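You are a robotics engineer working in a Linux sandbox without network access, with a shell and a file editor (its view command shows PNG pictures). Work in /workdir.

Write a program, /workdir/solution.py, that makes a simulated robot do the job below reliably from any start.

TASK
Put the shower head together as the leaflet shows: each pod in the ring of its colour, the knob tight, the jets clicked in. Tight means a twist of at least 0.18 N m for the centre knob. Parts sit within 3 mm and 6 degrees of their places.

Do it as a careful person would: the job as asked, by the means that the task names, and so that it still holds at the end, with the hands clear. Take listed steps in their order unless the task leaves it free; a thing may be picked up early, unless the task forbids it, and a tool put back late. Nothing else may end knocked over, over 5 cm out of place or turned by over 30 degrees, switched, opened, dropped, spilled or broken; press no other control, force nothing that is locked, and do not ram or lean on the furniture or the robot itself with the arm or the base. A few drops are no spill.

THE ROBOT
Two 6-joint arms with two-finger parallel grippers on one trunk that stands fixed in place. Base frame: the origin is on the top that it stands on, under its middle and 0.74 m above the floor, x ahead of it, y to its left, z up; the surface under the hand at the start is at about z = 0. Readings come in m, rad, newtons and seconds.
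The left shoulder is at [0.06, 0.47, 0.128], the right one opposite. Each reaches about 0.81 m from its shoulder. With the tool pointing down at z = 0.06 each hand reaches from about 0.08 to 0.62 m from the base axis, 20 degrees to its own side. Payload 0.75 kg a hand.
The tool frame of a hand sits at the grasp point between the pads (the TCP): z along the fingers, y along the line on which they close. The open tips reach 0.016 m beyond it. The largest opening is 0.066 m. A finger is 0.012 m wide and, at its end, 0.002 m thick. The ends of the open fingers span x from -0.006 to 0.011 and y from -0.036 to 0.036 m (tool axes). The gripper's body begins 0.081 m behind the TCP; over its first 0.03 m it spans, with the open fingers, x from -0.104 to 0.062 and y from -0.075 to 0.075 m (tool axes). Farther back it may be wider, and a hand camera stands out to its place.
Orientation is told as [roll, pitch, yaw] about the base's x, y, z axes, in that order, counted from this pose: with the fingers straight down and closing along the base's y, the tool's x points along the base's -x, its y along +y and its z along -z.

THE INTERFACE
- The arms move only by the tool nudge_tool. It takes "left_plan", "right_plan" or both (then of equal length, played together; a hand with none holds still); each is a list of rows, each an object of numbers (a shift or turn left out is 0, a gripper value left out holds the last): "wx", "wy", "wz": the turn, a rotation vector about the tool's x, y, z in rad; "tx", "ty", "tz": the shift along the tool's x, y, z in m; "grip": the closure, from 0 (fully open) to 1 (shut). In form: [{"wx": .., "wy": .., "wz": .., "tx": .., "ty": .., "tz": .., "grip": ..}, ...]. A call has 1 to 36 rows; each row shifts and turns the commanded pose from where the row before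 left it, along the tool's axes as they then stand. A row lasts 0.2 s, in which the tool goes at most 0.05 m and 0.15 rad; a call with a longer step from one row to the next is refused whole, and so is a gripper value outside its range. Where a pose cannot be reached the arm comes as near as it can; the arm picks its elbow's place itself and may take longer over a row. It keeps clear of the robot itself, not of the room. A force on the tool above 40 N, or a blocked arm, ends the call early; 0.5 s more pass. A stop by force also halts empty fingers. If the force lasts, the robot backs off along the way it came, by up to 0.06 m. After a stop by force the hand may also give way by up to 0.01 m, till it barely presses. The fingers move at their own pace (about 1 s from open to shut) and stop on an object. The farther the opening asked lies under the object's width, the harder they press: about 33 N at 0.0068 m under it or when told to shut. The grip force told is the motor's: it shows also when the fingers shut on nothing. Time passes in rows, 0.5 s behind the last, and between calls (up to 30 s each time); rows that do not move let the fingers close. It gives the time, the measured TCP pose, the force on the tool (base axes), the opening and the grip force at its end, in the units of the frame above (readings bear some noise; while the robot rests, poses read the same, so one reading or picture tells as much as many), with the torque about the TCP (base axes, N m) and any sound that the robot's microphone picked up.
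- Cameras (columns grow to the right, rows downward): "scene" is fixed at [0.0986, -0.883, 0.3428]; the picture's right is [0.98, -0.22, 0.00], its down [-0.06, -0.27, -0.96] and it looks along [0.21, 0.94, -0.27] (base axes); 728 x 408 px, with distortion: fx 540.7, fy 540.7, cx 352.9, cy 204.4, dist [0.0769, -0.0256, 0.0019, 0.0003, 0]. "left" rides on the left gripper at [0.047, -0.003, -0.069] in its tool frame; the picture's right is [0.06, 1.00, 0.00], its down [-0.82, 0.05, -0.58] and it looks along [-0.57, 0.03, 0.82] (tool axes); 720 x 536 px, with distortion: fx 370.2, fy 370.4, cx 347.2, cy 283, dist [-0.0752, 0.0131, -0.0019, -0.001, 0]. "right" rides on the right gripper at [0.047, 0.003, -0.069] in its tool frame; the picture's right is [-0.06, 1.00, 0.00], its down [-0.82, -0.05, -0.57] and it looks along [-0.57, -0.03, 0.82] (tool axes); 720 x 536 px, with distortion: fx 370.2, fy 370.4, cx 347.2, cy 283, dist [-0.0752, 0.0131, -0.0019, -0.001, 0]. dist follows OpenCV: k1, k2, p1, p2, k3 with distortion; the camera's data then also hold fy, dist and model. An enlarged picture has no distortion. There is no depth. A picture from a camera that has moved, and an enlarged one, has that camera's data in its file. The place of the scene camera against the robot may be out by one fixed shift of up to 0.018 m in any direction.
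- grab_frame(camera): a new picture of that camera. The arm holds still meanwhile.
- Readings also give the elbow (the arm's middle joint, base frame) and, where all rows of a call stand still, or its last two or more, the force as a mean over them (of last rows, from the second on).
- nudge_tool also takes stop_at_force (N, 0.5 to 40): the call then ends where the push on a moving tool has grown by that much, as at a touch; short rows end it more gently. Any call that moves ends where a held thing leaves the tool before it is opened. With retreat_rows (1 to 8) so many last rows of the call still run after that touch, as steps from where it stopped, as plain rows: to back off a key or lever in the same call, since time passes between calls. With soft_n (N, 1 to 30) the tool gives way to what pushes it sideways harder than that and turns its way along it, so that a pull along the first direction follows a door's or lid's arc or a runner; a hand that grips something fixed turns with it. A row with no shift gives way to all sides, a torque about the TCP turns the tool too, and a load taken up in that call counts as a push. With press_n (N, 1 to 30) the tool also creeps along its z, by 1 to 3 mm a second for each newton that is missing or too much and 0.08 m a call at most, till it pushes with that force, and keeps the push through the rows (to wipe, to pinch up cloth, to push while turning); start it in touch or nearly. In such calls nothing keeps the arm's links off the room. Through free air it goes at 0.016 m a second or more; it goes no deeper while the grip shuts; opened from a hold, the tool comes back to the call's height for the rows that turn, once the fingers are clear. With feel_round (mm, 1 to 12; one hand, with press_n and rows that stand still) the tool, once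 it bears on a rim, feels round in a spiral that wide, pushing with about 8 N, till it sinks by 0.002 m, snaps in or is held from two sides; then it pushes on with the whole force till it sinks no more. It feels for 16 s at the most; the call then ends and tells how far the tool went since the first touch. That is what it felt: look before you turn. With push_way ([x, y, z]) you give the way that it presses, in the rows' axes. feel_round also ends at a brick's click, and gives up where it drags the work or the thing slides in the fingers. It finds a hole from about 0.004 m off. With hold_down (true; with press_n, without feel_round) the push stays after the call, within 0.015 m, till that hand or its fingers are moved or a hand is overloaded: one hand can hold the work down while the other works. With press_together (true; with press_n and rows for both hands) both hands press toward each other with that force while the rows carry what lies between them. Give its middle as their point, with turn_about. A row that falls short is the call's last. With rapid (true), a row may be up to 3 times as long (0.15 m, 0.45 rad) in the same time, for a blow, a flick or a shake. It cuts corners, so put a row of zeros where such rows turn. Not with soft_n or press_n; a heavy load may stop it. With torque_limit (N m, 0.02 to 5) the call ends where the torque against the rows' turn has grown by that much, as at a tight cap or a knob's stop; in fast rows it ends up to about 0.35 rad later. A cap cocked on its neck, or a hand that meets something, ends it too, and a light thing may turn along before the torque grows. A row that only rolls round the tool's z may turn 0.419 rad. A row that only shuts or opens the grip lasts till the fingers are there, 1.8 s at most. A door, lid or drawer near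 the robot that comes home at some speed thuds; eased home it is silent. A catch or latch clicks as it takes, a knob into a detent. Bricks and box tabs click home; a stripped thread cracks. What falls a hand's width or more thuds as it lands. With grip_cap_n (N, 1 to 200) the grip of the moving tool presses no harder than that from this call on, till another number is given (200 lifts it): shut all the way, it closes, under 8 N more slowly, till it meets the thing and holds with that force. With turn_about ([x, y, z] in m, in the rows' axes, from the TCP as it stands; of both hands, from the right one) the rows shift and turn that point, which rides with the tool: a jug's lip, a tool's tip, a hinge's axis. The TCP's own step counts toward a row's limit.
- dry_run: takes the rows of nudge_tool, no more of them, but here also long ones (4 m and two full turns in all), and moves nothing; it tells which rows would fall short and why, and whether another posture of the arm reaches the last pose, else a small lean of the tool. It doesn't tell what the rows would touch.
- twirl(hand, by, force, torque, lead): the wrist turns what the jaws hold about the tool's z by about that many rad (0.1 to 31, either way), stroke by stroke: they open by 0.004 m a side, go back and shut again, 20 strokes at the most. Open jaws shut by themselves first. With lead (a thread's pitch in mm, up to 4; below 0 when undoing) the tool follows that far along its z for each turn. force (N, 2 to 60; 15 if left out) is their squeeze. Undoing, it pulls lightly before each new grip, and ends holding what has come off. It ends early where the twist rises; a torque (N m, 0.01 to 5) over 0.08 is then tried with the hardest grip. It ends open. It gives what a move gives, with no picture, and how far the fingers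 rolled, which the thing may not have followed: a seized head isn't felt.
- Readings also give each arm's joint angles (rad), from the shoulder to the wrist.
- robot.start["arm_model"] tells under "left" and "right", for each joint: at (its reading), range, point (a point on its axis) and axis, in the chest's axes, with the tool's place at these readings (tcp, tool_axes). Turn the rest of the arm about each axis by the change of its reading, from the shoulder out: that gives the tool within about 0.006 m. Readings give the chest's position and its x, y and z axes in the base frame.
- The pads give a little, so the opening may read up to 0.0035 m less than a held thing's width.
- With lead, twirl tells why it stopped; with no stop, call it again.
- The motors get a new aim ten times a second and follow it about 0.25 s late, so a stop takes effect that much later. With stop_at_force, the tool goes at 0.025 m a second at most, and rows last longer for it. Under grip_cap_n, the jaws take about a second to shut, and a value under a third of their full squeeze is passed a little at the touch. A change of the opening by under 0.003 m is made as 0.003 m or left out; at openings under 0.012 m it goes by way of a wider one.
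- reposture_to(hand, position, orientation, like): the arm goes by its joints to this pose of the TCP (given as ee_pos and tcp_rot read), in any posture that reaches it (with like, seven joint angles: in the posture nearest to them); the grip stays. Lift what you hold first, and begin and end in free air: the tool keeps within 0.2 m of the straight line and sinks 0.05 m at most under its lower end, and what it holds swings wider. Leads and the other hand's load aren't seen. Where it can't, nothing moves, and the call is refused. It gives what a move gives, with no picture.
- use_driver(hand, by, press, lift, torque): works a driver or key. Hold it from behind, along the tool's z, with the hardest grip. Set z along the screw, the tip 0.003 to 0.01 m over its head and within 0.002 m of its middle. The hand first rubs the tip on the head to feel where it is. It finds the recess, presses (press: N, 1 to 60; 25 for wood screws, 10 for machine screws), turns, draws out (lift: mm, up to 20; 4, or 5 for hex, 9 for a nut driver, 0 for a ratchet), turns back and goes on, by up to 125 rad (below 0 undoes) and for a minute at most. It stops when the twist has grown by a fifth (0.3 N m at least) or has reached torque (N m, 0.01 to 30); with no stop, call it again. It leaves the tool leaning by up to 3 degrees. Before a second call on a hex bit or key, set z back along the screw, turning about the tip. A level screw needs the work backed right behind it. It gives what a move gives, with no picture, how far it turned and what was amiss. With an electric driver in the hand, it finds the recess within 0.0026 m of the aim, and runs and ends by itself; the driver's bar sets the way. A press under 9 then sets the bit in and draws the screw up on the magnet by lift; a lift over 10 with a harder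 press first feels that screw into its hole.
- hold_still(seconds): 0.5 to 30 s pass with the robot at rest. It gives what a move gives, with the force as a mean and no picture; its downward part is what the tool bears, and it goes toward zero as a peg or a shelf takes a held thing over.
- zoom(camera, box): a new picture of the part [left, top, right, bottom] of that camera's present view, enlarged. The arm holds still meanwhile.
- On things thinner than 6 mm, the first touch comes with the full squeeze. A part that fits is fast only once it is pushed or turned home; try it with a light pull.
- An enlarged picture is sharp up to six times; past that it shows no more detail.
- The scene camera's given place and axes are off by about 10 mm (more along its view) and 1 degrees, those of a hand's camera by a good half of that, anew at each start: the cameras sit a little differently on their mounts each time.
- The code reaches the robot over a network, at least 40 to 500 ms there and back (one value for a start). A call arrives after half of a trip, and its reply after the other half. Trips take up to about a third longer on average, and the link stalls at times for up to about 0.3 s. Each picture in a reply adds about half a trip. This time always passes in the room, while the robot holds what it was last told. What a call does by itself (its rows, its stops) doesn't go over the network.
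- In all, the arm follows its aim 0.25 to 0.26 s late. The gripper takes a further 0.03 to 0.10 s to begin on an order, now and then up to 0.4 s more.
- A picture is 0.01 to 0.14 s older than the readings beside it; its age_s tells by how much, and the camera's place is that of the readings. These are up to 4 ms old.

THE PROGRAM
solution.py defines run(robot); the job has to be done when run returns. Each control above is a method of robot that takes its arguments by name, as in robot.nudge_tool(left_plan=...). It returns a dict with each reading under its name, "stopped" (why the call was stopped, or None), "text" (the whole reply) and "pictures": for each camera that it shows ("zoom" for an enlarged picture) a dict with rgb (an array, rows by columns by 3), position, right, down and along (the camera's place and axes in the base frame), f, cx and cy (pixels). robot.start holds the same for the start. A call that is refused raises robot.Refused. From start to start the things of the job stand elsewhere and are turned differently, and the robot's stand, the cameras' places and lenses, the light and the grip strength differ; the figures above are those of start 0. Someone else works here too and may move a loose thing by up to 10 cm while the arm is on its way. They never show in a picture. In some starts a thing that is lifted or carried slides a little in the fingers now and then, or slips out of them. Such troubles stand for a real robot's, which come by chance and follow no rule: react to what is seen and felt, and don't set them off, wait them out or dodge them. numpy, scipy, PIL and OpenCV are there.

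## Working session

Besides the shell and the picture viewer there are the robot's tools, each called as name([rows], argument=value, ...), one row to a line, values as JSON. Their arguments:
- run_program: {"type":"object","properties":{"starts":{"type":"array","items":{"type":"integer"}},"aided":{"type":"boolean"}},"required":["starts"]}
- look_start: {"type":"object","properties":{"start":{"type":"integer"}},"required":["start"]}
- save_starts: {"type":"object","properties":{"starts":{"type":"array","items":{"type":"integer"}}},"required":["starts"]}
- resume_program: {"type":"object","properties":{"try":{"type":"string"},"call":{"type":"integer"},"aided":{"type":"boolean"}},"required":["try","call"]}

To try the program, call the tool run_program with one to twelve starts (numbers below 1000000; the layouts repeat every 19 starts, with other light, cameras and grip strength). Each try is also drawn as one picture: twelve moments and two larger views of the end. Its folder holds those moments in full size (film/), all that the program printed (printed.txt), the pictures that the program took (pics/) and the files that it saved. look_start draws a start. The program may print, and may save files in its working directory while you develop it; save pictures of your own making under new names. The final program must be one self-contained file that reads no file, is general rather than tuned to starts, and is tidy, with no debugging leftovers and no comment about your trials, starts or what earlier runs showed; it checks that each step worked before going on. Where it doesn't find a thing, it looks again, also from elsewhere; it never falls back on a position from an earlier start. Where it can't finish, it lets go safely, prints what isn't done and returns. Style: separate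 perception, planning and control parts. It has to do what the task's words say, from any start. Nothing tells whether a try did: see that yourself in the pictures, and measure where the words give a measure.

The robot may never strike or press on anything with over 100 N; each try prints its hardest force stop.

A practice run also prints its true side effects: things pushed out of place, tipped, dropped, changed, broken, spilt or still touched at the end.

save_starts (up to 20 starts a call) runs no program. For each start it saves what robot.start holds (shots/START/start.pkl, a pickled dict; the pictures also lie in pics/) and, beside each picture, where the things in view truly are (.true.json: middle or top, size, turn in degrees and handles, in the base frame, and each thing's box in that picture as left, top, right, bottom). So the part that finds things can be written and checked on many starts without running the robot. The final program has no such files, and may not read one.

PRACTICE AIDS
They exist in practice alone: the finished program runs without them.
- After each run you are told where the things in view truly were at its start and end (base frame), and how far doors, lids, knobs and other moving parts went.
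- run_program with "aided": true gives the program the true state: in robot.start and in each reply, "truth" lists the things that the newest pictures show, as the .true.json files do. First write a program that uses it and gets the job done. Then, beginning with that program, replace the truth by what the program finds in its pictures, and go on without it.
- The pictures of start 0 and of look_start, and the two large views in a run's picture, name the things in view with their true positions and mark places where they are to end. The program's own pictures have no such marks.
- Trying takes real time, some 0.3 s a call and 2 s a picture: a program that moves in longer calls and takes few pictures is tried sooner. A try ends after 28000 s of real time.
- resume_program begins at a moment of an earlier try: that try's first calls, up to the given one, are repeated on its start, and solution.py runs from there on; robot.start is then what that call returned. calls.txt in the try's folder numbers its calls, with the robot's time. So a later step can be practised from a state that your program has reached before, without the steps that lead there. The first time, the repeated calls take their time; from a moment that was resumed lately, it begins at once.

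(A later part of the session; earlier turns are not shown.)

run_program(starts=[52,38,39,41,43,47,49,56], aided=true)

```text
start 52: the program ran to its end; ended at 2427 s after 848 calls; force stops 0; side effects: none; picture: runs/020_start52/film.png
truly, at the start (base frame, m): clay bead pod middle [0.182, 0.132, 0.008], turned 37.0 degrees; mineral bead pod middle [0.23, 0.181, 0.02], turned 116.0 degrees; carbon bead pod middle [0.214, 0.065, 0.008], turned -39.0 degrees; flow limiter middle [0.457, -0.01, 0.02], turned -167.0 degrees; channel plate middle [0.478, 0.201, 0.02], turned -122.0 degrees; massage rotor middle [0.304, 0.076, 0.018], turned 103.0 degrees; spray plate middle [0.403, -0.338, 0.019], turned -88.0 degrees; jet nozzle middle [0.328, -0.263, 0.02], turned 100.0 degrees; jet nozzle middle [0.191, -0.27, 0.008], turned -178.0 degrees; jet nozzle middle [0.253, -0.231, 0.018], turned 51.0 degrees; jet nozzle middle [0.518, -0.321, 0.008], turned 102.0 degrees; centre knob middle [0.472, -0.446, 0.021], turned 162.0 degrees; shower head body middle [0.354, -0.12, 0.044], turned -90.0 degrees; shower head parts board middle [0.36, -0.12, 0.015], turned -90.0 degrees; shower head leaflet middle [0.61, -0.091, 0.133], turned -91.0 degrees; small yellow t-shirt middle [0.295, 0.367, 0.03], its own corners (two of the hem, then the upper outer ends) [[0.241, 0.351, 0.001], [0.254, 0.413, 0.001], [0.277, 0.462, 0.001], [0.34, 0.349, 0.001]], the middle of its top edge [0.283, 0.418, 0.033], 21% lying open
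truly, at the end (base frame, m): mineral bead pod middle [0.445, -0.119, 0.026], turned 49.0 degrees; carbon bead pod middle [0.416, -0.091, 0.026], turned 44.0 degrees; flow limiter middle [0.387, -0.12, 0.026], turned 121.0 degrees; channel plate middle [0.416, -0.119, 0.042], turned -90.0 degrees; massage rotor middle [0.416, -0.119, 0.044], turned 88.0 degrees; spray plate middle [0.416, -0.119, 0.058], turned -90.0 degrees; jet nozzle middle [0.44, -0.095, 0.059], turned 101.0 degrees; jet nozzle middle [0.392, -0.096, 0.059], turned -134.0 degrees; jet nozzle middle [0.392, -0.144, 0.059], turned 158.0 degrees; jet nozzle middle [0.44, -0.143, 0.059], turned 55.0 degrees; centre knob middle [0.416, -0.119, 0.073], turned 53.0 degrees; small yellow t-shirt middle [0.295, 0.367, 0.03], its own corners (two of the hem, then the upper outer ends) [[0.241, 0.351, 0.001], [0.254, 0.413, 0.001], [0.277, 0.462, 0.001], [0.34, 0.349, 0.001]], the middle of its top edge [0.283, 0.418, 0.033], 21% lying open; shower head body middle [0.355, -0.12, 0.044], turned -90.0 degrees; shower head parts board middle [0.36, -0.12, 0.015], turned -90.0 degrees
17.42] -> [ 3.55 -0.56 18.62] axis [ 36.91   0.23 -43.83] -> [ 31.8    1.14 -47.65]
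[798 p205]   in hand 0.88 [ 3.55 -0.56 18.62] -> [ 3.51 -0.56 18.75] axis [ 31.8    1.14 -47.65] -> [ 31.63   1.19 -47.76]
[800 p205]     line_up [1.08 0.67 0.01] yaw -0.02 elbow 1.37
[801 p206]   in hand 0.88 [ 3.51 -0.56 18.75] -> [ 3.57 -0.54 18.66] axis [ 31.63   1.19 -47.76] -> [ 31.66   1.08 -47.74]
[802 p206]    sunk [ 0.51  0.51 -1.36] [-0.4, -0.3, 5.4]
[803 p206]    pushed [ 0.51  0.41 -1.36] [-2.2, 0.3, 5.6]
[810 p208] inspect right jet score 0.88 col 0.95 [ 380.97 -328.01   19.86] tilt 0.1 | truth off [-3.03 -3.01 -0.14] tilt 0 bear -0.7
[810 p208] errand right SEAT merit -0.5 open 27 psi 0 slant 0 t=2906
[812 p209]   hover 0.63 0.88 [ 0.4 -0.2  0. ] [-0.21  0.12  0.15]
[814 p209]     line_up [-0.07 -0.13 -0.28] yaw 0.06 elbow 1.81
[816 p209]   closed in [1.12 0.2  0.83] [0.7, 0.1, 0.8]
[817 p209]   gap 11.5 13.0 29.8 [ 1.82 -0.22  0.73]
[820 p210]   in hand 0.88 [ 4.26  0.   16.23] -> [ 4.37 -0.36 16.45] axis [  0.02  -0.   -57.3 ] -> [ -0.02  -0.55 -57.29]
[822 p210]     line_up [0.66 0.83 1.04] yaw 0.22 elbow 1.05
[823 p210]     line_up [-0.1   0.64 -0.07] yaw -0.12 elbow 1.06
[824 p211]   in hand 0.88 [ 4.37 -0.36 16.45] -> [ 4.45 -0.38 16.37] axis [ -0.02  -0.55 -57.29] -> [ -0.27  -0.06 -57.3 ]
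[825 p211]    sunk [0.29 0.95 1.04] [-0.7, -0.2, 4.7]
[826 p211]    pushed [0.17 0.81 0.85] [-0.7, -0.8, 8.3]
[833 p213]    bowl 0.86 [ 0.27  0.18  0.15 -0.    0.    0.25] 0.82 [ 0.19  0.35 -0.24 -0.    0.    0.21] heading -0.27
[833 p213] seat check jet score 0.65 col 0.64 [ 439.25 -147.48   60.27] tilt 1.2 | truth off [-0.75 -4.48  0.27] tilt 0 
[833 p213]    off seat [ 0.03 -0.07  1.13] 1.27
[833 p213] ===== fasten t=2979 clock=2374.2
[836 p213]     line_up [ 1.19  0.13 -0.1 ] yaw -0.06 elbow 1.04
[837 p213]     line_up [0.28 1.39 0.72] yaw 0.05 elbow 1.04
[838 p213]     line_up [-0.26  0.03  0.71] yaw 0.11 elbow 1.04
[840 p213]    press 6 [-0.41 -0.31  0.98] [2.4, 2.3, 16.3] slant 0
[841 p213]    press 10 [-0.41 -0.41  0.88] [0.6, 0.3, 16.3] slant 0
[842 p213]   >> ['heard: snap']
[842 p213]    press 14 [-0.43 -0.43 -0.11] [0.7, 0.6, 20.0] slant 0
[848 p215]    bowl 0.87 [ 0.06 -0.18 -0.01  0.   -0.    0.04] 0.84 [ 0.25 -0.13  0.26 -0.    0.    0.05] heading -0.23
[848 p215] seat check jet score 0.69 col 0.60 [ 439.29 -147.54   59.34] tilt 0.7 | truth off [-0.71 -4.54  0.34] tilt 0 
[848 p215]    off seat [-0.08  0.19  0.07] 0.77
The shower head is put together.

start 38: the program ran to its end; ended at 1930 s after 730 calls; force stops 0; side effects: none; picture: runs/020_start38/film.png
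truly, at the start (base frame, m): clay bead pod middle [0.229, 0.215, 0.02], turned -23.0 degrees; mineral bead pod middle [0.274, 0.014, 0.02], turned 134.0 degrees; carbon bead pod middle [0.212, 0.065, 0.012], turned 143.0 degrees; flow limiter middle [0.468, 0.138, 0.02], turned 24.0 degrees; channel plate middle [0.475, 0.25, 0.02], turned -6.0 degrees; massage rotor middle [0.408, 0.14, 0.018], turned 179.0 degrees; spray plate middle [0.373, -0.225, 0.019], turned 25.0 degrees; jet nozzle middle [0.275, -0.21, 0.022], turned -90.0 degrees; jet nozzle middle [0.268, -0.146, 0.02], turned -169.0 degrees; jet nozzle middle [0.23, -0.21, 0.02], turned 62.0 degrees; jet nozzle middle [0.468, -0.323, 0.02], turned -142.0 degrees; centre knob middle [0.453, -0.377, 0.021], turned -150.0 degrees; shower head body middle [0.354, -0.07, 0.044], turned -90.0 degrees; shower head parts board middle [0.36, -0.07, 0.015], turned -90.0 degrees; small yellow t-shirt middle [0.295, 0.417, 0.03], its own corners (two of the hem, then the upper outer ends) [[0.241, 0.401, 0.001], [0.254, 0.463, 0.001], [0.277, 0.512, 0.001], [0.34, 0.399, 0.001]], the middle of its top edge [0.283, 0.468, 0.033], 21% lying open; shower head leaflet middle [0.618, -0.173, 0.133], turned -88.0 degrees
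truly, at the end (base frame, m): mineral bead pod middle [0.445, -0.071, 0.026], turned 55.0 degrees; flow limiter middle [0.386, -0.071, 0.026], turned 1.0 degrees; channel plate middle [0.415, -0.071, 0.042], turned -91.0 degrees; massage rotor middle [0.415, -0.072, 0.044], turned 141.0 degrees; spray plate middle [0.415, -0.071, 0.058], turned -90.0 degrees; jet nozzle middle [0.439, -0.096, 0.059], turned -85.0 degrees; jet nozzle middle [0.391, -0.047, 0.059], turned -124.0 degrees; jet nozzle middle [0.391, -0.095, 0.059], turned 62.0 degrees; jet nozzle middle [0.439, -0.047, 0.059], turned -98.0 degrees; centre knob middle [0.415, -0.071, 0.073], turned -168.0 degrees; small yellow t-shirt middle [0.295, 0.417, 0.03], its own corners (two of the hem, then the upper outer ends) [[0.241, 0.401, 0.001], [0.254, 0.463, 0.001], [0.277, 0.512, 0.001], [0.34, 0.399, 0.001]], the middle of its top edge [0.283, 0.468, 0.033], 21% lying open; hand towel middle [0.116, -0.659, 0.433], its own corners [[-0.005, -0.662, 0.305], [0.234, -0.669, 0.307], [0.232, -0.646, 0.315], [-0.002, -0.651, 0.316]], 6% lying open; shower head body middle [0.354, -0.07, 0.044], turned -91.0 degrees; shower head parts board middle [0.36, -0.07, 0.015], turned -90.0 degrees; shower head leaflet middle [0.618, -0.173, 0.133], turned -88.0 degrees
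9.8] slant 0
[685 p177]    bowl 0.94 [-0.05 -0.05 -0.1   0.   -0.01 -0.  ] 0.88 [-0.27  0.7   0.17  0.    0.   -0.13] heading -0.70
[685 p177] seat check jet score 0.79 col 0.88 [390.51 -97.56  58.57] tilt 1.1 | truth off [-0.49 -2.56 -0.43] tilt 0 
[685 p177]    off seat [0.13 0.34 0.08] 1.55
[685 p177] ===== jet t=2279 clock=1787.6
[689 p179] inspect right jet score 0.77 col 0.92 [ 274.82 -212.4    21.56] tilt 1.4 | truth off [-0.18 -2.4  -0.44] tilt 0 bear -2.7
[689 p179] errand right SEAT merit -1.7 open 27 psi 0 slant 1 t=2291
[691 p180]   hover 0.66 0.89 [-0.4 -0.4  0. ] [ 0.2  -0.12  0.42]
[693 p180]     line_up [ 1.71  1.76 -0.54] yaw 0.20 elbow 1.86
[694 p180]     line_up [-0.48 -0.14 -0.05] yaw 0.26 elbow 1.88
[696 p180]   closed in [-0.87 -0.74  0.49] [-0.4, 0.7, 0.8]
[697 p180]   gap 11.6 13.0 32.8 [-0.57 -1.76  0.11]
[700 p181]   in hand 0.87 [ 1.67  0.   15.61] -> [ 1.79  0.29 15.36] axis [  0.17  -0.   -57.3 ] -> [ -1.02   2.01 -57.25]
[702 p181]     line_up [ 1.32 -0.28  1.27] yaw 0.38 elbow 0.80
[703 p181]     line_up [0.24 1.9  0.19] yaw 0.27 elbow 0.79
[704 p181]     line_up [ 1.31 -0.48  0.07] yaw 0.28 elbow 0.80
[705 p181]     line_up [-0.21 -1.34 -2.72] yaw 0.26 elbow 0.81
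[706 p181]     line_up [0.08 0.21 0.86] yaw 0.28 elbow 0.80
[707 p182]   in hand 0.88 [ 1.79  0.29 15.36] -> [ 1.8   0.31 15.34] axis [ -1.02   2.01 -57.25] -> [ -1.06   1.38 -57.27]
[708 p182]    sunk [0.04 0.22 1.26] [1.4, 1.3, 4.1]
[709 p182]    pushed [0.13 0.22 0.96] [0.4, 0.8, 11.6]
[716 p184]    bowl 0.95 [ 0.21 -0.52  0.01  0.   -0.01  0.08] 0.84 [ 0.34 -0.94  0.08 -0.    0.   -0.03] heading -0.68
[716 p184] seat check jet score 0.78 col 0.88 [438.93 -98.72  59.88] tilt 0.1 | truth off [-0.07 -3.72 -0.12] tilt 0 
[716 p184]    off seat [0.12 0.33 1.23] 0.38
[716 p184] ===== fasten t=2406 clock=1885.2
[719 p184]     line_up [0.99 0.97 1.03] yaw 0.26 elbow 0.80
[720 p184]     line_up [0.98 0.32 0.46] yaw 0.08 elbow 0.80
[722 p184]    press 6 [1.37 0.46 0.15] [1.3, 1.2, 15.5] slant 0
[723 p184]    press 10 [ 1.28  0.27 -0.05] [2.2, 0.3, 18.3] slant 0
[724 p184]   >> ['heard: snap']
[724 p184]    press 14 [ 1.17 -0.03 -1.05] [4.5, 4.0, 24.6] slant 0
[730 p186]    bowl 0.95 [-0.43  0.42 -0.15 -0.    0.    0.1 ] 0.89 [ 0.14  0.31  0.    0.   -0.01  0.05] heading -0.61
[730 p186] seat check jet score 0.72 col 0.84 [438.65 -98.58  58.71] tilt 0.1 | truth off [-0.35 -2.58 -0.29] tilt 0 
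[730 p186]    off seat [-0.03  0.11  0.13] 0.56
The shower head is put together.

start 39: the program ran to its end; ended at 1930 s after 722 calls; force stops 0; side effects: none; picture: runs/020_start39/film.png
truly, at the start (base frame, m): clay bead pod middle [0.229, 0.204, 0.02], turned 124.0 degrees; mineral bead pod middle [0.192, 0.089, 0.008], turned 20.0 degrees; carbon bead pod middle [0.191, 0.161, 0.008], turned -8.0 degrees; flow limiter middle [0.412, -0.185, 0.02], turned -135.0 degrees; channel plate middle [0.382, 0.218, 0.02], turned -54.0 degrees; massage rotor middle [0.326, 0.032, 0.018], turned -173.0 degrees; spray plate middle [0.367, -0.28, 0.019], turned 153.0 degrees; jet nozzle middle [0.325, 0.111, 0.02], turned 97.0 degrees; jet nozzle middle [0.272, -0.166, 0.02], turned -58.0 degrees; jet nozzle middle [0.275, -0.3, 0.022], turned -90.0 degrees; jet nozzle middle [0.275, -0.345, 0.022], turned -90.0 degrees; centre knob middle [0.337, -0.387, 0.021], turned -13.0 degrees; shower head body middle [0.354, -0.07, 0.044], turned -90.0 degrees; shower head parts board middle [0.36, -0.07, 0.015], turned -90.0 degrees; shower head leaflet middle [0.616, 0.014, 0.133], turned -91.0 degrees; hand towel middle [0.116, -0.659, 0.433], its own corners [[-0.005, -0.662, 0.305], [0.234, -0.669, 0.307], [0.232, -0.646, 0.315], [-0.002, -0.651, 0.316]], 6% lying open
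truly, at the end (base frame, m): clay bead pod middle [0.416, -0.099, 0.026], turned 132.0 degrees; channel plate middle [0.416, -0.07, 0.042], turned -89.0 degrees; massage rotor middle [0.416, -0.071, 0.044], turned -173.0 degrees; spray plate middle [0.416, -0.07, 0.058], turned -91.0 degrees; jet nozzle middle [0.44, -0.047, 0.059], turned 70.0 degrees; jet nozzle middle [0.392, -0.046, 0.059], turned 3.0 degrees; jet nozzle middle [0.44, -0.095, 0.059], turned -31.0 degrees; jet nozzle middle [0.391, -0.094, 0.059], turned -75.0 degrees; centre knob middle [0.416, -0.07, 0.073], turned -37.0 degrees; small yellow t-shirt middle [0.295, 0.417, 0.03], its own corners (two of the hem, then the upper outer ends) [[0.241, 0.401, 0.001], [0.254, 0.463, 0.001], [0.277, 0.512, 0.001], [0.34, 0.399, 0.001]], the middle of its top edge [0.283, 0.468, 0.033], 21% lying open; hand towel middle [0.116, -0.659, 0.433], its own corners [[-0.005, -0.662, 0.305], [0.234, -0.669, 0.307], [0.232, -0.646, 0.315], [-0.002, -0.651, 0.316]], 6% lying open; shower head body middle [0.355, -0.07, 0.044], turned -90.0 degrees; shower head parts board middle [0.36, -0.07, 0.015], turned -90.0 degrees
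.04 -0.22] yaw -0.15 elbow 1.02
[672 p166]    press 6 [0.78 0.38 1.27] [2.5, 2.4, 13.3] slant 1
[673 p166]    press 10 [ 0.33 -0.1   1.08] [0.8, 0.1, 18.8] slant 1
[674 p166]   >> ['heard: snap']
[674 p166]    press 14 [0.67 0.12 0.28] [0.9, 1.7, 25.1] slant 1
[680 p168]    bowl 0.90 [ 0.09 -0.3   0.05  0.   -0.   -0.03] 0.88 [-0.18 -0.06  0.04  0.01 -0.   -0.04] heading -0.45
[680 p168] seat check jet score 0.77 col 0.88 [390.94 -92.7   61.72] tilt 2.0 | truth off [-1.06  1.3   2.72] tilt 0 
[680 p168]    off seat [0.16 0.47 0.2 ] 1.88
[680 p168] ===== jet t=2283 clock=1810.7
[684 p170] inspect right jet score 0.77 col 0.93 [ 274.34 -298.49   23.13] tilt 0.6 | truth off [-0.66  1.51  1.13] tilt 0 bear -2.5
[684 p170] errand right SEAT merit -1.3 open 27 psi 0 slant 1 t=2293
[686 p171]   hover 0.60 0.88 [ 0.  -0.2  0. ] [0.06 0.13 0.24]
[688 p171]     line_up [ 1.63  0.86 -0.52] yaw 0.14 elbow 2.09
[689 p171]     line_up [0.62 0.58 0.75] yaw -0.03 elbow 2.10
[692 p171]   closed in [0.98 0.83 0.28] [0.4, 0.6, 2.5]
[693 p171]   gap 11.4 13.0 32.5 [-0.05 -0.09 -0.32]
[696 p172]   in hand 0.86 [ 3.05  0.   15.18] -> [ 3.09  0.12 15.01] axis [  0.12  -0.   -57.3 ] -> [ -0.27  -0.2  -57.29]
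[698 p172]     line_up [1.96 1.42 0.63] yaw -0.14 elbow 0.81
[699 p172]     line_up [-0.36  0.26 -1.77] yaw -0.16 elbow 0.83
[700 p173]   in hand 0.87 [ 3.09  0.12 15.01] -> [ 3.11  0.1  14.99] axis [ -0.27  -0.2  -57.29] -> [ -0.28   0.06 -57.3 ]
[701 p173]    sunk [0.11 0.55 1.31] [1.2, 1.8, 9.4]
[702 p173]    pushed [-0.38  0.13  1.32] [-0.2, 0.4, 9.1]
[709 p175]    bowl 0.91 [-0.01  0.18  0.08 -0.01  0.   -0.08] 0.83 [ 0.01  0.1  -0.4  -0.   -0.   -0.02] heading -0.50
[709 p175] seat check jet score 0.73 col 0.84 [438.59 -93.25  63.19] tilt 0.8 | truth off [-0.41  1.75  3.19] tilt 0 
[709 p175]    off seat [-0.26 -0.09  1.37] 0.26
[709 p175] ===== fasten t=2381 clock=1887.7
[712 p175]     line_up [1.81 0.98 1.26] yaw -0.06 elbow 0.78
[713 p175]     line_up [ 0.07  0.11 -2.14] yaw 0.04 elbow 0.79
[715 p175]    press 6 [-0.13 -0.15  1.57] [0.4, 0.6, 13.9] slant 1
[716 p175]   >> ['heard: snap']
[716 p175]    press 10 [ 0.01 -0.12  0.26] [1.1, 1.4, 16.7] slant 1
[722 p177]    bowl 0.90 [-0.16 -0.17  0.3  -0.01  0.   -0.1 ] 0.85 [-0.06 -0.13 -0.13  0.01 -0.   -0.04] heading -0.58
[722 p177] seat check jet score 0.66 col 0.81 [438.71 -93.29  62.09] tilt 0.4 | truth off [-1.29  1.71  3.09] tilt 0 
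[722 p177]    off seat [-0.07  0.12  0.18] 0.40
The shower head is put together.

start 41: the program ran to its end; ended at 2206 s after 743 calls; force stops 0; side effects: none; picture: runs/020_start41/film.png
truly, at the start (base frame, m): clay bead pod middle [0.271, 0.093, 0.02], turned -173.0 degrees; mineral bead pod middle [0.199, 0.294, 0.008], turned 173.0 degrees; carbon bead pod middle [0.198, 0.253, 0.008], turned 152.0 degrees; flow limiter middle [0.326, 0.058, 0.02], turned -75.0 degrees; channel plate middle [0.295, 0.235, 0.02], turned 5.0 degrees; massage rotor middle [0.467, 0.183, 0.018], turned 30.0 degrees; spray plate middle [0.405, -0.175, 0.019], turned -90.0 degrees; jet nozzle middle [0.316, 0.093, 0.02], turned -90.0 degrees; jet nozzle middle [0.271, -0.126, 0.02], turned 73.0 degrees; jet nozzle middle [0.306, -0.246, 0.02], turned 6.0 degrees; centre knob middle [0.344, -0.317, 0.021], turned -58.0 degrees; shower head body middle [0.354, -0.02, 0.044], turned -90.0 degrees; shower head parts board middle [0.36, -0.02, 0.015], turned -90.0 degrees; shower head leaflet middle [0.617, -0.031, 0.133], turned -90.0 degrees; small yellow t-shirt middle [0.295, 0.467, 0.03], its own corners (two of the hem, then the upper outer ends) [[0.241, 0.451, 0.001], [0.254, 0.513, 0.001], [0.277, 0.562, 0.001], [0.34, 0.449, 0.001]], the middle of its top edge [0.283, 0.518, 0.033], 21% lying open
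truly, at the end (base frame, m): clay bead pod middle [0.417, -0.048, 0.026], turned -149.0 degrees; flow limiter middle [0.388, -0.02, 0.026], turned 31.0 degrees; channel plate middle [0.416, -0.02, 0.042], turned -90.0 degrees; massage rotor middle [0.416, -0.02, 0.044], turned 68.0 degrees; spray plate middle [0.416, -0.019, 0.058], turned -90.0 degrees; jet nozzle middle [0.392, -0.043, 0.059], turned -98.0 degrees; jet nozzle middle [0.44, 0.005, 0.059], turned 51.0 degrees; jet nozzle middle [0.44, -0.043, 0.059], turned 20.0 degrees; jet nozzle middle [0.392, 0.005, 0.059], turned 73.0 degrees; centre knob middle [0.417, -0.02, 0.073], turned 178.0 degrees; small yellow t-shirt middle [0.295, 0.467, 0.03], its own corners (two of the hem, then the upper outer ends) [[0.241, 0.451, 0.001], [0.254, 0.513, 0.001], [0.277, 0.562, 0.001], [0.34, 0.449, 0.001]], the middle of its top edge [0.283, 0.518, 0.033], 21% lying open; shower head body middle [0.355, -0.02, 0.044], turned -90.0 degrees; shower head parts board middle [0.36, -0.02, 0.015], turned -90.0 degrees
p165]     line_up [ 0.79 -0.52 -0.97] yaw -0.21 elbow 2.05
[690 p165]   closed in [ 0.57 -0.47  0.8 ] [0.4, 0.5, 1.7]
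[691 p165]   gap 11.7 13.0 33.5 [ 1.16 -0.68  0.7 ]
[694 p166]   in hand 0.89 [ 4.31  0.   15.65] -> [ 4.39  0.29 14.47] axis [ 36.94  -0.   -43.8 ] -> [ 36.69  -0.21 -44.01]
[696 p166]     line_up [ 0.98  1.81 -0.49] yaw 0.33 elbow 1.42
[697 p166]     line_up [ 0.52  0.89 -0.55] yaw 0.03 elbow 1.42
[698 p167]   in hand 0.85 [ 4.39  0.29 14.47] -> [ 4.41  0.71 14.76] axis [ 36.69  -0.21 -44.01] -> [ 35.5   -3.76 -44.81]
[699 p167]    sunk [0.53 0.43 0.05] [0.1, 0.0, 5.2]
[700 p167]    pushed [0.53 0.43 0.05] [-0.5, 0.6, 5.7]
[707 p169] inspect right jet score 0.87 col 0.72 [ 170.61 -134.27    7.78] tilt 0.4 | truth off [-3.39  2.73 -0.22] tilt 0 bear 0.0
[707 p169] errand right SEAT merit -2.5 open 27 psi 10 slant 10 t=2662
[709 p170]   hover 0.60 0.91 [-0.2 -0.4  0. ] [ 0.2  -0.03  0.11]
[711 p170]     line_up [ 0.44  0.34 -1.04] yaw -0.02 elbow 1.97
[713 p170]   closed in [0.   0.91 0.82] [0.1, 0.7, 0.8]
[714 p170]   gap 11.7 13.0 33.0 [-0.2   0.51  0.72]
[717 p171]   in hand 0.86 [ 4.61  0.   17.69] -> [ 4.43  0.21 17.46] axis [-10.04  -0.   -56.41] -> [-10.13   1.03 -56.38]
[719 p171]     line_up [1.02 0.85 0.58] yaw -0.17 elbow 0.65
[720 p171]     line_up [ 0.35  0.02 -2.43] yaw 0.16 elbow 0.66
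[721 p172]   in hand 0.86 [ 4.43  0.21 17.46] -> [ 4.46  0.23 17.48] axis [-10.13   1.03 -56.38] -> [-10.35   0.88 -56.35]
[722 p172]    sunk [0.16 0.12 1.17] [1.3, -0.1, 10.3]
[723 p172]    pushed [0.18 0.17 1.07] [2.6, 2.8, 13.8]
[730 p174]    bowl 0.87 [ 0.29 -0.05 -0.01 -0.01 -0.    0.01] 0.88 [ 0.28 -0.05  0.06  0.01  0.    0.02] heading 0.24
[730 p174] seat check jet score 0.74 col 0.85 [437.3  -40.09  61.  ] tilt 0.3 | truth off [-3.7   2.91  1.  ] tilt 0 
[730 p174]    off seat [0.18 0.15 1.39] 0.34
[730 p174] ===== fasten t=2819 clock=2156.4
[733 p174]     line_up [1.49 0.55 1.32] yaw -0.21 elbow 0.76
[734 p174]     line_up [-1.88  1.41 -3.57] yaw -0.32 elbow 0.78
[735 p174]     line_up [-0.91 -0.14 -1.76] yaw -0.09 elbow 0.77
[737 p174]   >> ['heard: snap']
[737 p174]    press 6 [-0.4   0.46  0.61] [2.8, 3.6, 10.0] slant 10
[743 p176]    bowl 0.89 [-0.03 -0.1  -0.01  0.    0.   -0.03] 0.89 [-0.04 -0.12 -0.01  0.   -0.   -0.06] heading 0.19
[743 p176] seat check jet score 0.74 col 0.85 [437.03 -40.29  59.78] tilt 0.4 | truth off [-2.97  2.71  0.78] tilt 0 
[743 p176]    off seat [-0.05  0.09  0.18] 0.42
The shower head is put together.

start 43: the program ran to its end; ended at 2063 s after 713 calls; force stops 0; side effects: none; picture: runs/020_start43/film.png
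truly, at the start (base frame, m): clay bead pod middle [0.199, 0.219, 0.011], turned 93.0 degrees; mineral bead pod middle [0.204, 0.055, 0.008], turned -172.0 degrees; carbon bead pod middle [0.191, 0.118, 0.008], turned -13.0 degrees; flow limiter middle [0.349, -0.147, 0.02], turned 105.0 degrees; channel plate middle [0.379, 0.169, 0.02], turned 158.0 degrees; massage rotor middle [0.417, 0.051, 0.018], turned 85.0 degrees; spray plate middle [0.426, -0.238, 0.019], turned 116.0 degrees; jet nozzle middle [0.383, -0.142, 0.02], turned 94.0 degrees; jet nozzle middle [0.189, -0.233, 0.008], turned -154.0 degrees; jet nozzle middle [0.206, -0.192, 0.008], turned -91.0 degrees; jet nozzle middle [0.325, -0.346, 0.02], turned -69.0 degrees; centre knob middle [0.453, -0.344, 0.021], turned 27.0 degrees; shower head body middle [0.354, -0.07, 0.044], turned -90.0 degrees; shower head parts board middle [0.36, -0.07, 0.015], turned -90.0 degrees; shower head leaflet middle [0.614, -0.05, 0.133], turned -88.0 degrees; small yellow t-shirt middle [0.295, 0.417, 0.03], its own corners (two of the hem, then the upper outer ends) [[0.241, 0.401, 0.001], [0.254, 0.463, 0.001], [0.277, 0.512, 0.001], [0.34, 0.399, 0.001]], the middle of its top edge [0.283, 0.468, 0.033], 21% lying open
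truly, at the end (base frame, m): clay bead pod middle [0.416, -0.099, 0.026], turned 14.0 degrees; flow limiter middle [0.387, -0.071, 0.026], turned 59.0 degrees; channel plate middle [0.416, -0.071, 0.042], turned -91.0 degrees; massage rotor middle [0.416, -0.071, 0.044], turned 85.0 degrees; spray plate middle [0.416, -0.071, 0.058], turned -91.0 degrees; jet nozzle middle [0.44, -0.047, 0.059], turned 87.0 degrees; jet nozzle middle [0.439, -0.095, 0.059], turned -110.0 degrees; jet nozzle middle [0.391, -0.094, 0.059], turned -91.0 degrees; jet nozzle middle [0.392, -0.046, 0.059], turned -3.0 degrees; centre knob middle [0.416, -0.07, 0.073], turned -6.0 degrees; small yellow t-shirt middle [0.295, 0.417, 0.03], its own corners (two of the hem, then the upper outer ends) [[0.241, 0.401, 0.001], [0.254, 0.463, 0.001], [0.277, 0.512, 0.001], [0.34, 0.399, 0.001]], the middle of its top edge [0.283, 0.468, 0.033], 21% lying open; hand towel middle [0.116, -0.659, 0.433], its own corners [[-0.005, -0.662, 0.305], [0.234, -0.669, 0.307], [0.232, -0.646, 0.315], [-0.002, -0.651, 0.316]], 6% lying open; shower head body middle [0.355, -0.07, 0.044], turned -90.0 degrees; shower head parts board middle [0.36, -0.07, 0.015], turned -90.0 degrees
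3 -0.39  1.2 ] [0.3, -0.7, 13.1] slant 0
[664 p157]    press 14 [-0.46 -0.41  1.11] [-0.9, 0.0, 17.6] slant 0
[665 p157]   >> ['heard: snap']
[665 p157]    press 18 [-0.33 -0.39 -0.1 ] [2.1, 2.4, 25.1] slant 0
[671 p159]    bowl 0.85 [-0.08 -0.22  0.12  0.    0.    0.06] 0.82 [-0.29 -0.27 -0.02  0.   -0.    0.09] heading -0.90
[671 p159] seat check jet score 0.68 col 0.93 [393.96 -94.01  58.96] tilt 1.6 | truth off [ 1.96 -0.01 -0.04] tilt 0 
[671 p159]    off seat [0.41 0.29 0.06] 1.59
[671 p159] ===== jet t=2545 clock=1933.9
[675 p161] inspect right jet score 0.88 col 0.81 [ 190.89 -232.81    8.31] tilt 0.1 | truth off [1.89 0.19 0.31] tilt 0 bear 0.6
[675 p161] errand right SEAT merit -0.4 open 27 psi 0 slant 0 t=2555
[677 p162]   hover 0.70 0.90 [ 0.4 -0.4  0. ] [ 0.25  0.27 -0.85]
[679 p162]     line_up [0.28 1.04 0.1 ] yaw 0.27 elbow 2.12
[681 p162]   closed in [-0.03  1.22  1.1 ] [-1.0, 0.0, 1.3]
[682 p162]   gap 11.6 13.0 28.9 [0.36 0.74 1.1 ]
[685 p163]   in hand 0.88 [ 3.93  0.   16.6 ] -> [ 3.68 -0.17 17.55] axis [  0.05   0.   -57.3 ] -> [ -0.08   0.31 -57.29]
[687 p163]     line_up [0.96 0.21 0.49] yaw -0.01 elbow 0.78
[688 p163]     line_up [0.32 1.5  0.88] yaw 0.17 elbow 0.78
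[689 p163]     line_up [ 0.57  0.29 -0.62] yaw 0.17 elbow 0.79
[690 p164]   in hand 0.87 [ 3.68 -0.17 17.55] -> [ 3.84 -0.12 17.37] axis [ -0.08   0.31 -57.29] -> [ -0.4    0.05 -57.29]
[691 p164]    sunk [ 0.01 -0.1   1.08] [0.6, 1.1, 1.6]
[692 p164]    pushed [-0.12 -0.24  0.88] [-1.1, 0.7, 6.5]
[699 p166]    bowl 0.87 [ 0.11 -0.23  0.17  0.   -0.   -0.05] 0.81 [ 0.26 -0.27 -0.04  0.   -0.    0.02] heading -0.92
[699 p166] seat check jet score 0.69 col 0.89 [441.65 -94.93  60.24] tilt 0.1 | truth off [2.65 0.07 0.24] tilt 0 
[699 p166]    off seat [-0.29  0.23  1.25] 0.10
[699 p166] ===== fasten t=2631 clock=2011.2
[702 p166]     line_up [1.58 0.6  1.26] yaw 0.08 elbow 0.77
[703 p166]     line_up [-0.56 -1.03 -0.83] yaw 0.19 elbow 0.78
[704 p166]     line_up [ 0.3   1.07 -0.53] yaw 0.20 elbow 0.77
[706 p166]    press 6 [0.73 1.09 0.77] [0.9, 0.8, 14.2] slant 0
[707 p166]   >> ['heard: snap']
[707 p166]    press 10 [ 0.87  0.7  -0.33] [4.2, 4.0, 18.8] slant 0
[713 p168]    bowl 0.85 [-0.1  -0.04  0.17 -0.    0.   -0.09] 0.83 [-0.03  0.08  0.03 -0.    0.   -0.01] heading -0.96
[713 p168] seat check jet score 0.62 col 0.80 [441.81 -95.    59.2 ] tilt 0.9 | truth off [2.81 0.   0.2 ] tilt 0 
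[713 p168]    off seat [-0.08  0.27  0.12] 0.91
The shower head is put together.

start 47: the program ran to its end; ended at 1676 s after 629 calls; force stops 0; side effects: none; picture: runs/020_start47/film.png
truly, at the start (base frame, m): clay bead pod middle [0.182, -0.176, 0.008], turned -177.0 degrees; mineral bead pod middle [0.212, 0.151, 0.012], turned 172.0 degrees; carbon bead pod middle [0.183, 0.058, 0.008], turned 126.0 degrees; flow limiter middle [0.379, 0.013, 0.02], turned -63.0 degrees; channel plate middle [0.42, 0.165, 0.02], turned -84.0 degrees; massage rotor middle [0.372, 0.075, 0.018], turned -90.0 degrees; spray plate middle [0.405, -0.225, 0.019], turned -90.0 degrees; jet nozzle middle [0.298, -0.217, 0.02], turned 35.0 degrees; jet nozzle middle [0.279, -0.418, 0.006], turned 40.0 degrees; jet nozzle middle [0.239, -0.194, 0.02], turned 115.0 degrees; jet nozzle middle [0.323, -0.304, 0.02], turned 123.0 degrees; centre knob middle [0.43, -0.36, 0.021], turned 2.0 degrees; shower head body middle [0.354, -0.07, 0.044], turned -90.0 degrees; shower head parts board middle [0.36, -0.07, 0.015], turned -90.0 degrees; shower head leaflet middle [0.619, -0.114, 0.133], turned -87.0 degrees; hand towel middle [0.116, -0.659, 0.433], its own corners [[-0.005, -0.662, 0.305], [0.234, -0.669, 0.307], [0.232, -0.646, 0.315], [-0.002, -0.651, 0.316]], 6% lying open
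truly, at the end (base frame, m): mineral bead pod middle [0.444, -0.069, 0.026], turned 124.0 degrees; flow limiter middle [0.386, -0.069, 0.026], turned 55.0 degrees; channel plate middle [0.415, -0.069, 0.042], turned -89.0 degrees; massage rotor middle [0.415, -0.069, 0.044], turned -90.0 degrees; spray plate middle [0.415, -0.069, 0.058], turned -90.0 degrees; jet nozzle middle [0.439, -0.045, 0.059], turned 58.0 degrees; jet nozzle middle [0.439, -0.093, 0.059], turned 119.0 degrees; jet nozzle middle [0.391, -0.045, 0.059], turned 160.0 degrees; jet nozzle middle [0.391, -0.093, 0.059], turned 121.0 degrees; centre knob middle [0.415, -0.069, 0.073], turned -22.0 degrees; small yellow t-shirt middle [0.295, 0.417, 0.03], its own corners (two of the hem, then the upper outer ends) [[0.241, 0.401, 0.001], [0.254, 0.463, 0.001], [0.277, 0.512, 0.001], [0.34, 0.399, 0.001]], the middle of its top edge [0.283, 0.468, 0.033], 21% lying open; hand towel middle [0.116, -0.659, 0.433], its own corners [[-0.005, -0.662, 0.305], [0.234, -0.669, 0.307], [0.232, -0.646, 0.315], [-0.002, -0.651, 0.316]], 6% lying open; shower head body middle [0.354, -0.069, 0.044], turned -90.0 degrees; shower head parts board middle [0.36, -0.07, 0.015], turned -90.0 degrees
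 gap 11.6 13.0 32.9 [ 0.14 -1.06  0.57]
[577 p146]   in hand 0.90 [ 3.35  0.   16.57] -> [ 3.41 -0.02 14.97] axis [ 37.03   0.   -43.72] -> [ 37.18  -0.4  -43.59]
[579 p146]     line_up [ 1.19  1.97 -0.53] yaw -0.31 elbow 1.28
[581 p146]     line_up [ 1.26 -0.1   1.21] yaw -0.05 elbow 1.28
[582 p147]   in hand 0.90 [ 3.41 -0.02 14.97] -> [ 3.42 -0.02 14.96] axis [ 37.18  -0.4  -43.59] -> [ 37.17  -0.3  -43.6 ]
[583 p147]    sunk [ 1.65  0.17 -0.1 ] [2.9, 1.8, 9.8]
[584 p147]    pushed [ 1.56  0.07 -0.2 ] [4.7, 3.1, 11.9]
[591 p149] inspect right jet score 0.91 col 0.86 [ 381.2  -330.28   21.63] tilt 0.2 | truth off [10.2   3.72  1.63] tilt 0 bear 1.4
[591 p149] errand right SEAT merit -0.5 open 27 psi 0 slant 0 t=1969
[593 p150]   hover 0.68 0.90 [0.2 0.  0. ] [ 0.35  0.26 -0.98]
[595 p150]     line_up [ 1.37  0.58 -0.94] yaw -0.10 elbow 1.81
[596 p150]     line_up [ 0.5   0.28 -0.22] yaw -0.16 elbow 1.81
[598 p150]   closed in [0.4  0.45 0.92] [1.1, 0.3, 1.9]
[599 p150]   gap 11.6 13.0 32.5 [0.48 0.44 0.41]
[602 p151]   in hand 0.88 [ 3.45  0.   15.9 ] -> [ 3.03 -0.01 16.95] axis [  0.08  -0.   -57.3 ] -> [ -0.14  -0.24 -57.3 ]
[604 p151]     line_up [ 1.97 -0.15  1.39] yaw -0.18 elbow 0.73
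[605 p151]     line_up [0.35 1.78 0.01] yaw 0.05 elbow 0.74
[606 p151]     line_up [-0.65  0.07 -0.51] yaw -0.29 elbow 0.75
[607 p152]   in hand 0.89 [ 3.03 -0.01 16.95] -> [ 3.04 -0.02 16.95] axis [ -0.14  -0.24 -57.3 ] -> [ -0.15  -0.1  -57.3 ]
[608 p152]    sunk [-0.16  0.17  1.53] [1.0, -0.3, 3.4]
[609 p152]    pushed [-0.05 -0.03  1.33] [0.1, 0.2, 10.8]
[616 p154]    bowl 0.89 [-0.09 -0.03  0.07  0.   -0.   -0.14] 0.92 [ 0.28  0.29  0.04  0.   -0.   -0.21] heading 0.59
[616 p154] seat check jet score 0.78 col 0.88 [446.63 -88.4   60.53] tilt 0.3 | truth off [7.63 4.6  0.53] tilt 0 
[616 p154]    off seat [-0.01  0.21  1.49] 0.33
[616 p154] ===== fasten t=2051 clock=1639.2
[619 p154]     line_up [0.66 0.32 0.68] yaw 0.11 elbow 0.69
[621 p154]    press 6 [0.9  0.57 1.4 ] [-1.0, -1.3, 12.5] slant 0
[622 p154]    press 10 [0.9  0.47 1.4 ] [-1.2, -2.3, 16.0] slant 0
[623 p154]   >> ['heard: snap']
[623 p154]    press 14 [1.   0.47 0.29] [-1.6, -1.7, 19.1] slant 0
[629 p156]    bowl 0.94 [-0.45 -0.3  -0.12 -0.    0.   -0.07] 0.89 [-0.   -0.25 -0.04 -0.    0.    0.02] heading 0.57
[629 p156] seat check jet score 0.72 col 0.81 [446.4  -88.91  59.2 ] tilt 0.1 | truth off [7.4  4.09 0.2 ] tilt 0 
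[629 p156]    off seat [0.01 0.02 0.24] 0.08
The shower head is put together.

start 49: the program ran to its end; ended at 1244 s after 509 calls; force stops 0; side effects: none; picture: runs/020_start49/film.png
truly, at the start (base frame, m): clay bead pod middle [0.273, 0.126, 0.02], turned 22.0 degrees; mineral bead pod middle [0.177, 0.175, 0.008], turned 38.0 degrees; carbon bead pod middle [0.239, 0.197, 0.02], turned -78.0 degrees; flow limiter middle [0.319, 0.078, 0.02], turned -122.0 degrees; channel plate middle [0.399, 0.27, 0.018], turned 14.0 degrees; massage rotor middle [0.453, 0.022, 0.018], turned -95.0 degrees; spray plate middle [0.405, -0.225, 0.019], turned -90.0 degrees; jet nozzle middle [0.388, 0.018, 0.02], turned -75.0 degrees; jet nozzle middle [0.213, -0.206, 0.008], turned 107.0 degrees; jet nozzle middle [0.185, -0.234, 0.008], turned 95.0 degrees; jet nozzle middle [0.469, -0.386, 0.02], turned 153.0 degrees; centre knob middle [0.307, -0.409, 0.016], turned -19.0 degrees; shower head body middle [0.354, -0.07, 0.044], turned -90.0 degrees; shower head parts board middle [0.36, -0.07, 0.015], turned -90.0 degrees; shower head leaflet middle [0.616, -0.028, 0.133], turned -88.0 degrees; small yellow t-shirt middle [0.295, 0.417, 0.03], its own corners (two of the hem, then the upper outer ends) [[0.241, 0.401, 0.001], [0.253, 0.463, 0.001], [0.277, 0.513, 0.001], [0.34, 0.399, 0.001]], the middle of its top edge [0.283, 0.468, 0.033], 21% lying open
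truly, at the end (base frame, m): clay bead pod middle [0.415, -0.1, 0.026], turned -160.0 degrees; flow limiter middle [0.386, -0.071, 0.026], turned -2.0 degrees; channel plate middle [0.415, -0.071, 0.042], turned -92.0 degrees; massage rotor middle [0.416, -0.07, 0.044], turned -96.0 degrees; spray plate middle [0.416, -0.071, 0.058], turned -91.0 degrees; jet nozzle middle [0.388, 0.018, 0.02], turned -75.0 degrees; jet nozzle middle [0.213, -0.206, 0.008], turned 107.0 degrees; jet nozzle middle [0.185, -0.234, 0.008], turned 95.0 degrees; jet nozzle middle [0.469, -0.386, 0.02], turned 153.0 degrees; centre knob middle [0.307, -0.409, 0.016], turned -19.0 degrees; small yellow t-shirt middle [0.295, 0.417, 0.03], its own corners (two of the hem, then the upper outer ends) [[0.241, 0.401, 0.001], [0.253, 0.463, 0.001], [0.277, 0.513, 0.001], [0.34, 0.399, 0.001]], the middle of its top edge [0.283, 0.468, 0.033], 21% lying open; hand towel middle [0.116, -0.658, 0.433], its own corners [[-0.005, -0.662, 0.305], [0.234, -0.669, 0.307], [0.232, -0.646, 0.315], [-0.002, -0.651, 0.316]], 6% lying open; shower head body middle [0.354, -0.07, 0.044], turned -91.0 degrees; shower head parts board middle [0.36, -0.07, 0.015], turned -90.0 degrees
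2.67] heading -1.39
[345 p102] seat check rotor score 0.59 col 0.48 [409.68 -65.36  46.91] tilt 0.6 | truth off [-6.32  4.64  2.91] tilt 0 
[345 p102]    off seat [0.63 0.7  0.35] 0.29
[345 p102] ===== spray plate t=1183 clock=942.6
[351 p105] inspect right spray plate score 0.87 col 0.69 [ 400.22 -220.65   21.52] tilt 0.5 | truth off [-4.78  4.35  2.52] tilt 0 bear -0.7
[351 p105] errand right SEAT merit -1.9 open 38 psi 0 slant 0 t=1195
[353 p106]   hover 0.48 0.89 [0. 0. 0.] [ 0.04 -0.    0.25]
[355 p106]     line_up [1.87 0.7  0.75] yaw -0.14 elbow 1.51
[356 p106]     line_up [ 0.5   0.81 -0.45] yaw -0.11 elbow 1.51
[358 p106]   closed in [0.91 1.11 1.13] [0.9, 0.2, 1.1]
[359 p106]   gap 22.7 24.0 33.0 [ 0.13  0.6  -0.28]
[362 p107]   in hand 0.87 [ 3.51  0.   15.22] -> [ 3.46 -0.16 14.7 ] axis [  0.04  -0.   -57.3 ] -> [  0.05  -0.16 -57.3 ]
[364 p107]     line_up [ 0.28  0.42 -2.9 ] yaw 0.13 elbow 0.77
[365 p108]   in hand 0.87 [ 3.46 -0.16 14.7 ] -> [ 3.45 -0.16 14.69] axis [  0.05  -0.16 -57.3 ] -> [  0.05  -0.15 -57.3 ]
[366 p108]    sunk [ 0.38  0.53 11.46] [-0.3, 0.0, 6.5]
[367 p108]    pushed [-0.24 -0.36  5.23] [1.4, 1.7, 2.1]
[368 p108]    rocked [ 0.   -0.37  0.27] [-0.1, -0.3, 3.7]
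[375 p110]    bowl 0.55 [-0.09 -0.26 -0.19  0.   -0.   -0.27] 0.57 [-0.18 -0.58 -0.05 -0.    0.    0.65] heading -1.20
[375 p110] seat check spray plate score 0.86 col 0.70 [409.11 -66.45  61.28] tilt 0.4 | truth off [-6.89  4.55  3.28] tilt 0 
[375 p110]    off seat [0.26 0.01 0.34] 0.11
[375 p110] ===== centre knob t=1280 clock=1018.9
[380 p112] inspect left centre knob score 0.12 col 0.34 [222.24 219.9   20.92] tilt 88.9 | truth off [-84.76 628.9    4.92] tilt 38 bear -5.9
[417 p130] stock jet 0.63*(380,22) 0.62*(465,-381) 0.56*(208,-203) 0.50*(180,-232)
[417 p130] stock centre knob 0.17(517,174)
[422 p132] inspect left centre knob score 0.32 col 0.63 [515.94 164.     3.41] tilt 57.9 | truth off [208.94 573.   -12.59] tilt 38 bear -17.3
[429 p135] search bowl []
[467 p153] stock jet 0.63*(381,22) 0.62*(466,-381) 0.53*(180,-231) 0.52*(208,-203)
[467 p153] stock centre knob 0.08(359,-30)
[471 p155] inspect right centre knob score 0.26 col 0.37 [363.72 -40.64  39.77] tilt 61.0 | truth off [ 56.72 368.36  23.77] tilt 38 bear -3.5
[509 p173] stock jet 0.62*(381,22) 0.61*(466,-381) 0.57*(180,-231) 0.55*(208,-203)
[509 p173] stock centre knob 
[509 p173] SETBACK it is nowhere to be seen
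Given up, since it is nowhere to be seen.  Not fitted: 1 x centre knob, 4 x jet.

start 56: the program ran to its end; ended at 1691 s after 625 calls; force stops 0; side effects: none; picture: runs/020_start56/film.png
truly, at the start (base frame, m): clay bead pod middle [0.193, 0.104, 0.008], turned -103.0 degrees; mineral bead pod middle [0.232, -0.22, 0.02], turned 114.0 degrees; carbon bead pod middle [0.244, 0.172, 0.02], turned -177.0 degrees; flow limiter middle [0.464, -0.036, 0.02], turned -144.0 degrees; channel plate middle [0.38, 0.179, 0.02], turned -60.0 degrees; massage rotor middle [0.311, 0.058, 0.018], turned 101.0 degrees; spray plate middle [0.389, -0.249, 0.019], turned -76.0 degrees; jet nozzle middle [0.483, -0.323, 0.02], turned 159.0 degrees; jet nozzle middle [0.176, -0.241, 0.008], turned -72.0 degrees; jet nozzle middle [0.269, -0.457, 0.008], turned 169.0 degrees; jet nozzle middle [0.362, -0.402, 0.02], turned -49.0 degrees; centre knob middle [0.422, -0.368, 0.021], turned -163.0 degrees; shower head body middle [0.354, -0.12, 0.044], turned -90.0 degrees; shower head parts board middle [0.36, -0.12, 0.015], turned -90.0 degrees; shower head leaflet middle [0.625, -0.139, 0.133], turned -87.0 degrees; small yellow t-shirt middle [0.295, 0.367, 0.03], its own corners (two of the hem, then the upper outer ends) [[0.241, 0.351, 0.001], [0.254, 0.413, 0.001], [0.277, 0.462, 0.001], [0.34, 0.349, 0.001]], the middle of its top edge [0.283, 0.418, 0.033], 21% lying open
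truly, at the end (base frame, m): clay bead pod middle [0.416, -0.15, 0.026], turned 144.0 degrees; mineral bead pod middle [0.446, -0.12, 0.026], turned 61.0 degrees; carbon bead pod middle [0.416, -0.092, 0.026], turned -163.0 degrees; flow limiter middle [0.388, -0.12, 0.026], turned 38.0 degrees; channel plate middle [0.417, -0.12, 0.042], turned -91.0 degrees; massage rotor middle [0.417, -0.121, 0.044], turned 86.0 degrees; spray plate middle [0.416, -0.12, 0.058], turned -89.0 degrees; jet nozzle middle [0.392, -0.097, 0.059], turned 107.0 degrees; jet nozzle middle [0.392, -0.145, 0.059], turned -72.0 degrees; jet nozzle middle [0.441, -0.144, 0.059], turned -138.0 degrees; jet nozzle middle [0.44, -0.096, 0.059], turned -20.0 degrees; centre knob middle [0.416, -0.12, 0.073], turned -175.0 degrees; small yellow t-shirt middle [0.295, 0.367, 0.03], its own corners (two of the hem, then the upper outer ends) [[0.241, 0.351, 0.001], [0.254, 0.413, 0.001], [0.277, 0.462, 0.001], [0.34, 0.349, 0.001]], the middle of its top edge [0.283, 0.418, 0.033], 21% lying open; shower head body middle [0.355, -0.12, 0.044], turned -90.0 degrees; shower head parts board middle [0.36, -0.12, 0.015], turned -90.0 degrees; hand towel middle [0.116, -0.709, 0.433], its own corners [[-0.005, -0.712, 0.305], [0.234, -0.719, 0.307], [0.232, -0.696, 0.315], [-0.002, -0.701, 0.316]], 6% lying open
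1988 clock=1540.6
[575 p145]     line_up [0.62 1.4  0.98] yaw 0.04 elbow 1.24
[576 p145]     line_up [0.57 0.32 0.07] yaw 0.05 elbow 1.25
[578 p145]    press 6 [0.34 0.44 1.07] [0.2, 0.3, 14.3] slant 0
[579 p145]    press 10 [ 0.13 -0.01  0.99] [-1.2, -0.5, 15.5] slant 0
[580 p145]   >> ['heard: snap']
[580 p145]    press 14 [ 0.05  0.29 -0.01] [0.8, 0.7, 18.4] slant 0
[586 p147]    bowl 0.93 [ 0.01 -0.09  0.1   0.    0.    0.04] 0.87 [-0.    0.13  0.19  0.    0.    0.05] heading 0.51
[586 p147] seat check jet score 0.78 col 0.92 [ 390.88 -147.8    56.87] tilt 1.3 | truth off [-1.12 -2.8  -2.13] tilt 0 
[586 p147]    off seat [0.21 0.31 0.24] 1.32
[586 p147] ===== jet t=2039 clock=1581.7
[590 p149] inspect right jet score 0.81 col 0.57 [ 264.96 -458.92    6.17] tilt 0.4 | truth off [-4.04 -1.92 -1.83] tilt 0 bear -0.4
[590 p149] errand right SEAT merit -4.8 open 27 psi 0 slant 0 t=2053
[592 p150]   hover 0.63 0.85 [ 0.  -0.4  0. ] [-0.06 -0.16 -0.63]
[594 p150]     line_up [ 0.27  0.82 -0.17] yaw 0.13 elbow 2.35
[596 p150]   closed in [ 0.6  -0.09  1.1 ] [-0.1, -0.2, 2.4]
[597 p150]   gap 11.5 13.0 33.3 [ 0.63 -0.51  1.  ]
[600 p151]   in hand 0.86 [ 5.33  0.   16.51] -> [ 5.47  0.01 16.67] axis [  0.12  -0.   -57.3 ] -> [  0.15  -0.13 -57.3 ]
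[602 p151]     line_up [0.31 1.11 0.65] yaw -0.06 elbow 1.06
[603 p151]     line_up [ 0.24  0.   -0.25] yaw 0.12 elbow 1.06
[604 p152]   in hand 0.88 [ 5.47  0.01 16.67] -> [ 5.51  0.   16.66] axis [  0.15  -0.13 -57.3 ] -> [  0.02  -0.03 -57.3 ]
[605 p152]    sunk [0.62 0.39 1.56] [0.5, -0.4, 3.5]
[606 p152]    pushed [0.06 0.04 1.27] [-0.9, -0.4, 7.6]
[613 p154]    bowl 0.91 [ 0.19 -0.08  0.16 -0.01  0.    0.06] 0.88 [ 0.16  0.21  0.12 -0.01  0.    0.  ] heading 0.54
[613 p154] seat check jet score 0.70 col 0.70 [ 438.76 -147.31   57.83] tilt 0.9 | truth off [-1.24 -3.31 -2.17] tilt 0 
[613 p154]    off seat [-0.3   0.21  1.3 ] 0.68
[613 p154] ===== fasten t=2117 clock=1655.9
[616 p154]     line_up [-0.03  0.53  0.95] yaw -0.01 elbow 1.04
[618 p154]    press 6 [0.74 1.05 0.63] [2.0, 1.6, 14.2] slant 0
[619 p154]   >> ['heard: snap']
[619 p154]    press 10 [ 0.6   0.83 -0.25] [-0.2, 0.2, 14.9] slant 0
[625 p156]    bowl 0.93 [-0.06  0.12 -0.13 -0.01  0.   -0.02] 0.88 [ 0.25  0.02  0.09 -0.    0.   -0.02] heading 0.52
[625 p156] seat check jet score 0.67 col 0.68 [ 439.07 -147.32   56.78] tilt 0.6 | truth off [-1.93 -3.32 -2.22] tilt 0 
[625 p156]    off seat [-0.05  0.11  0.26] 0.41
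The shower head is put together.
```

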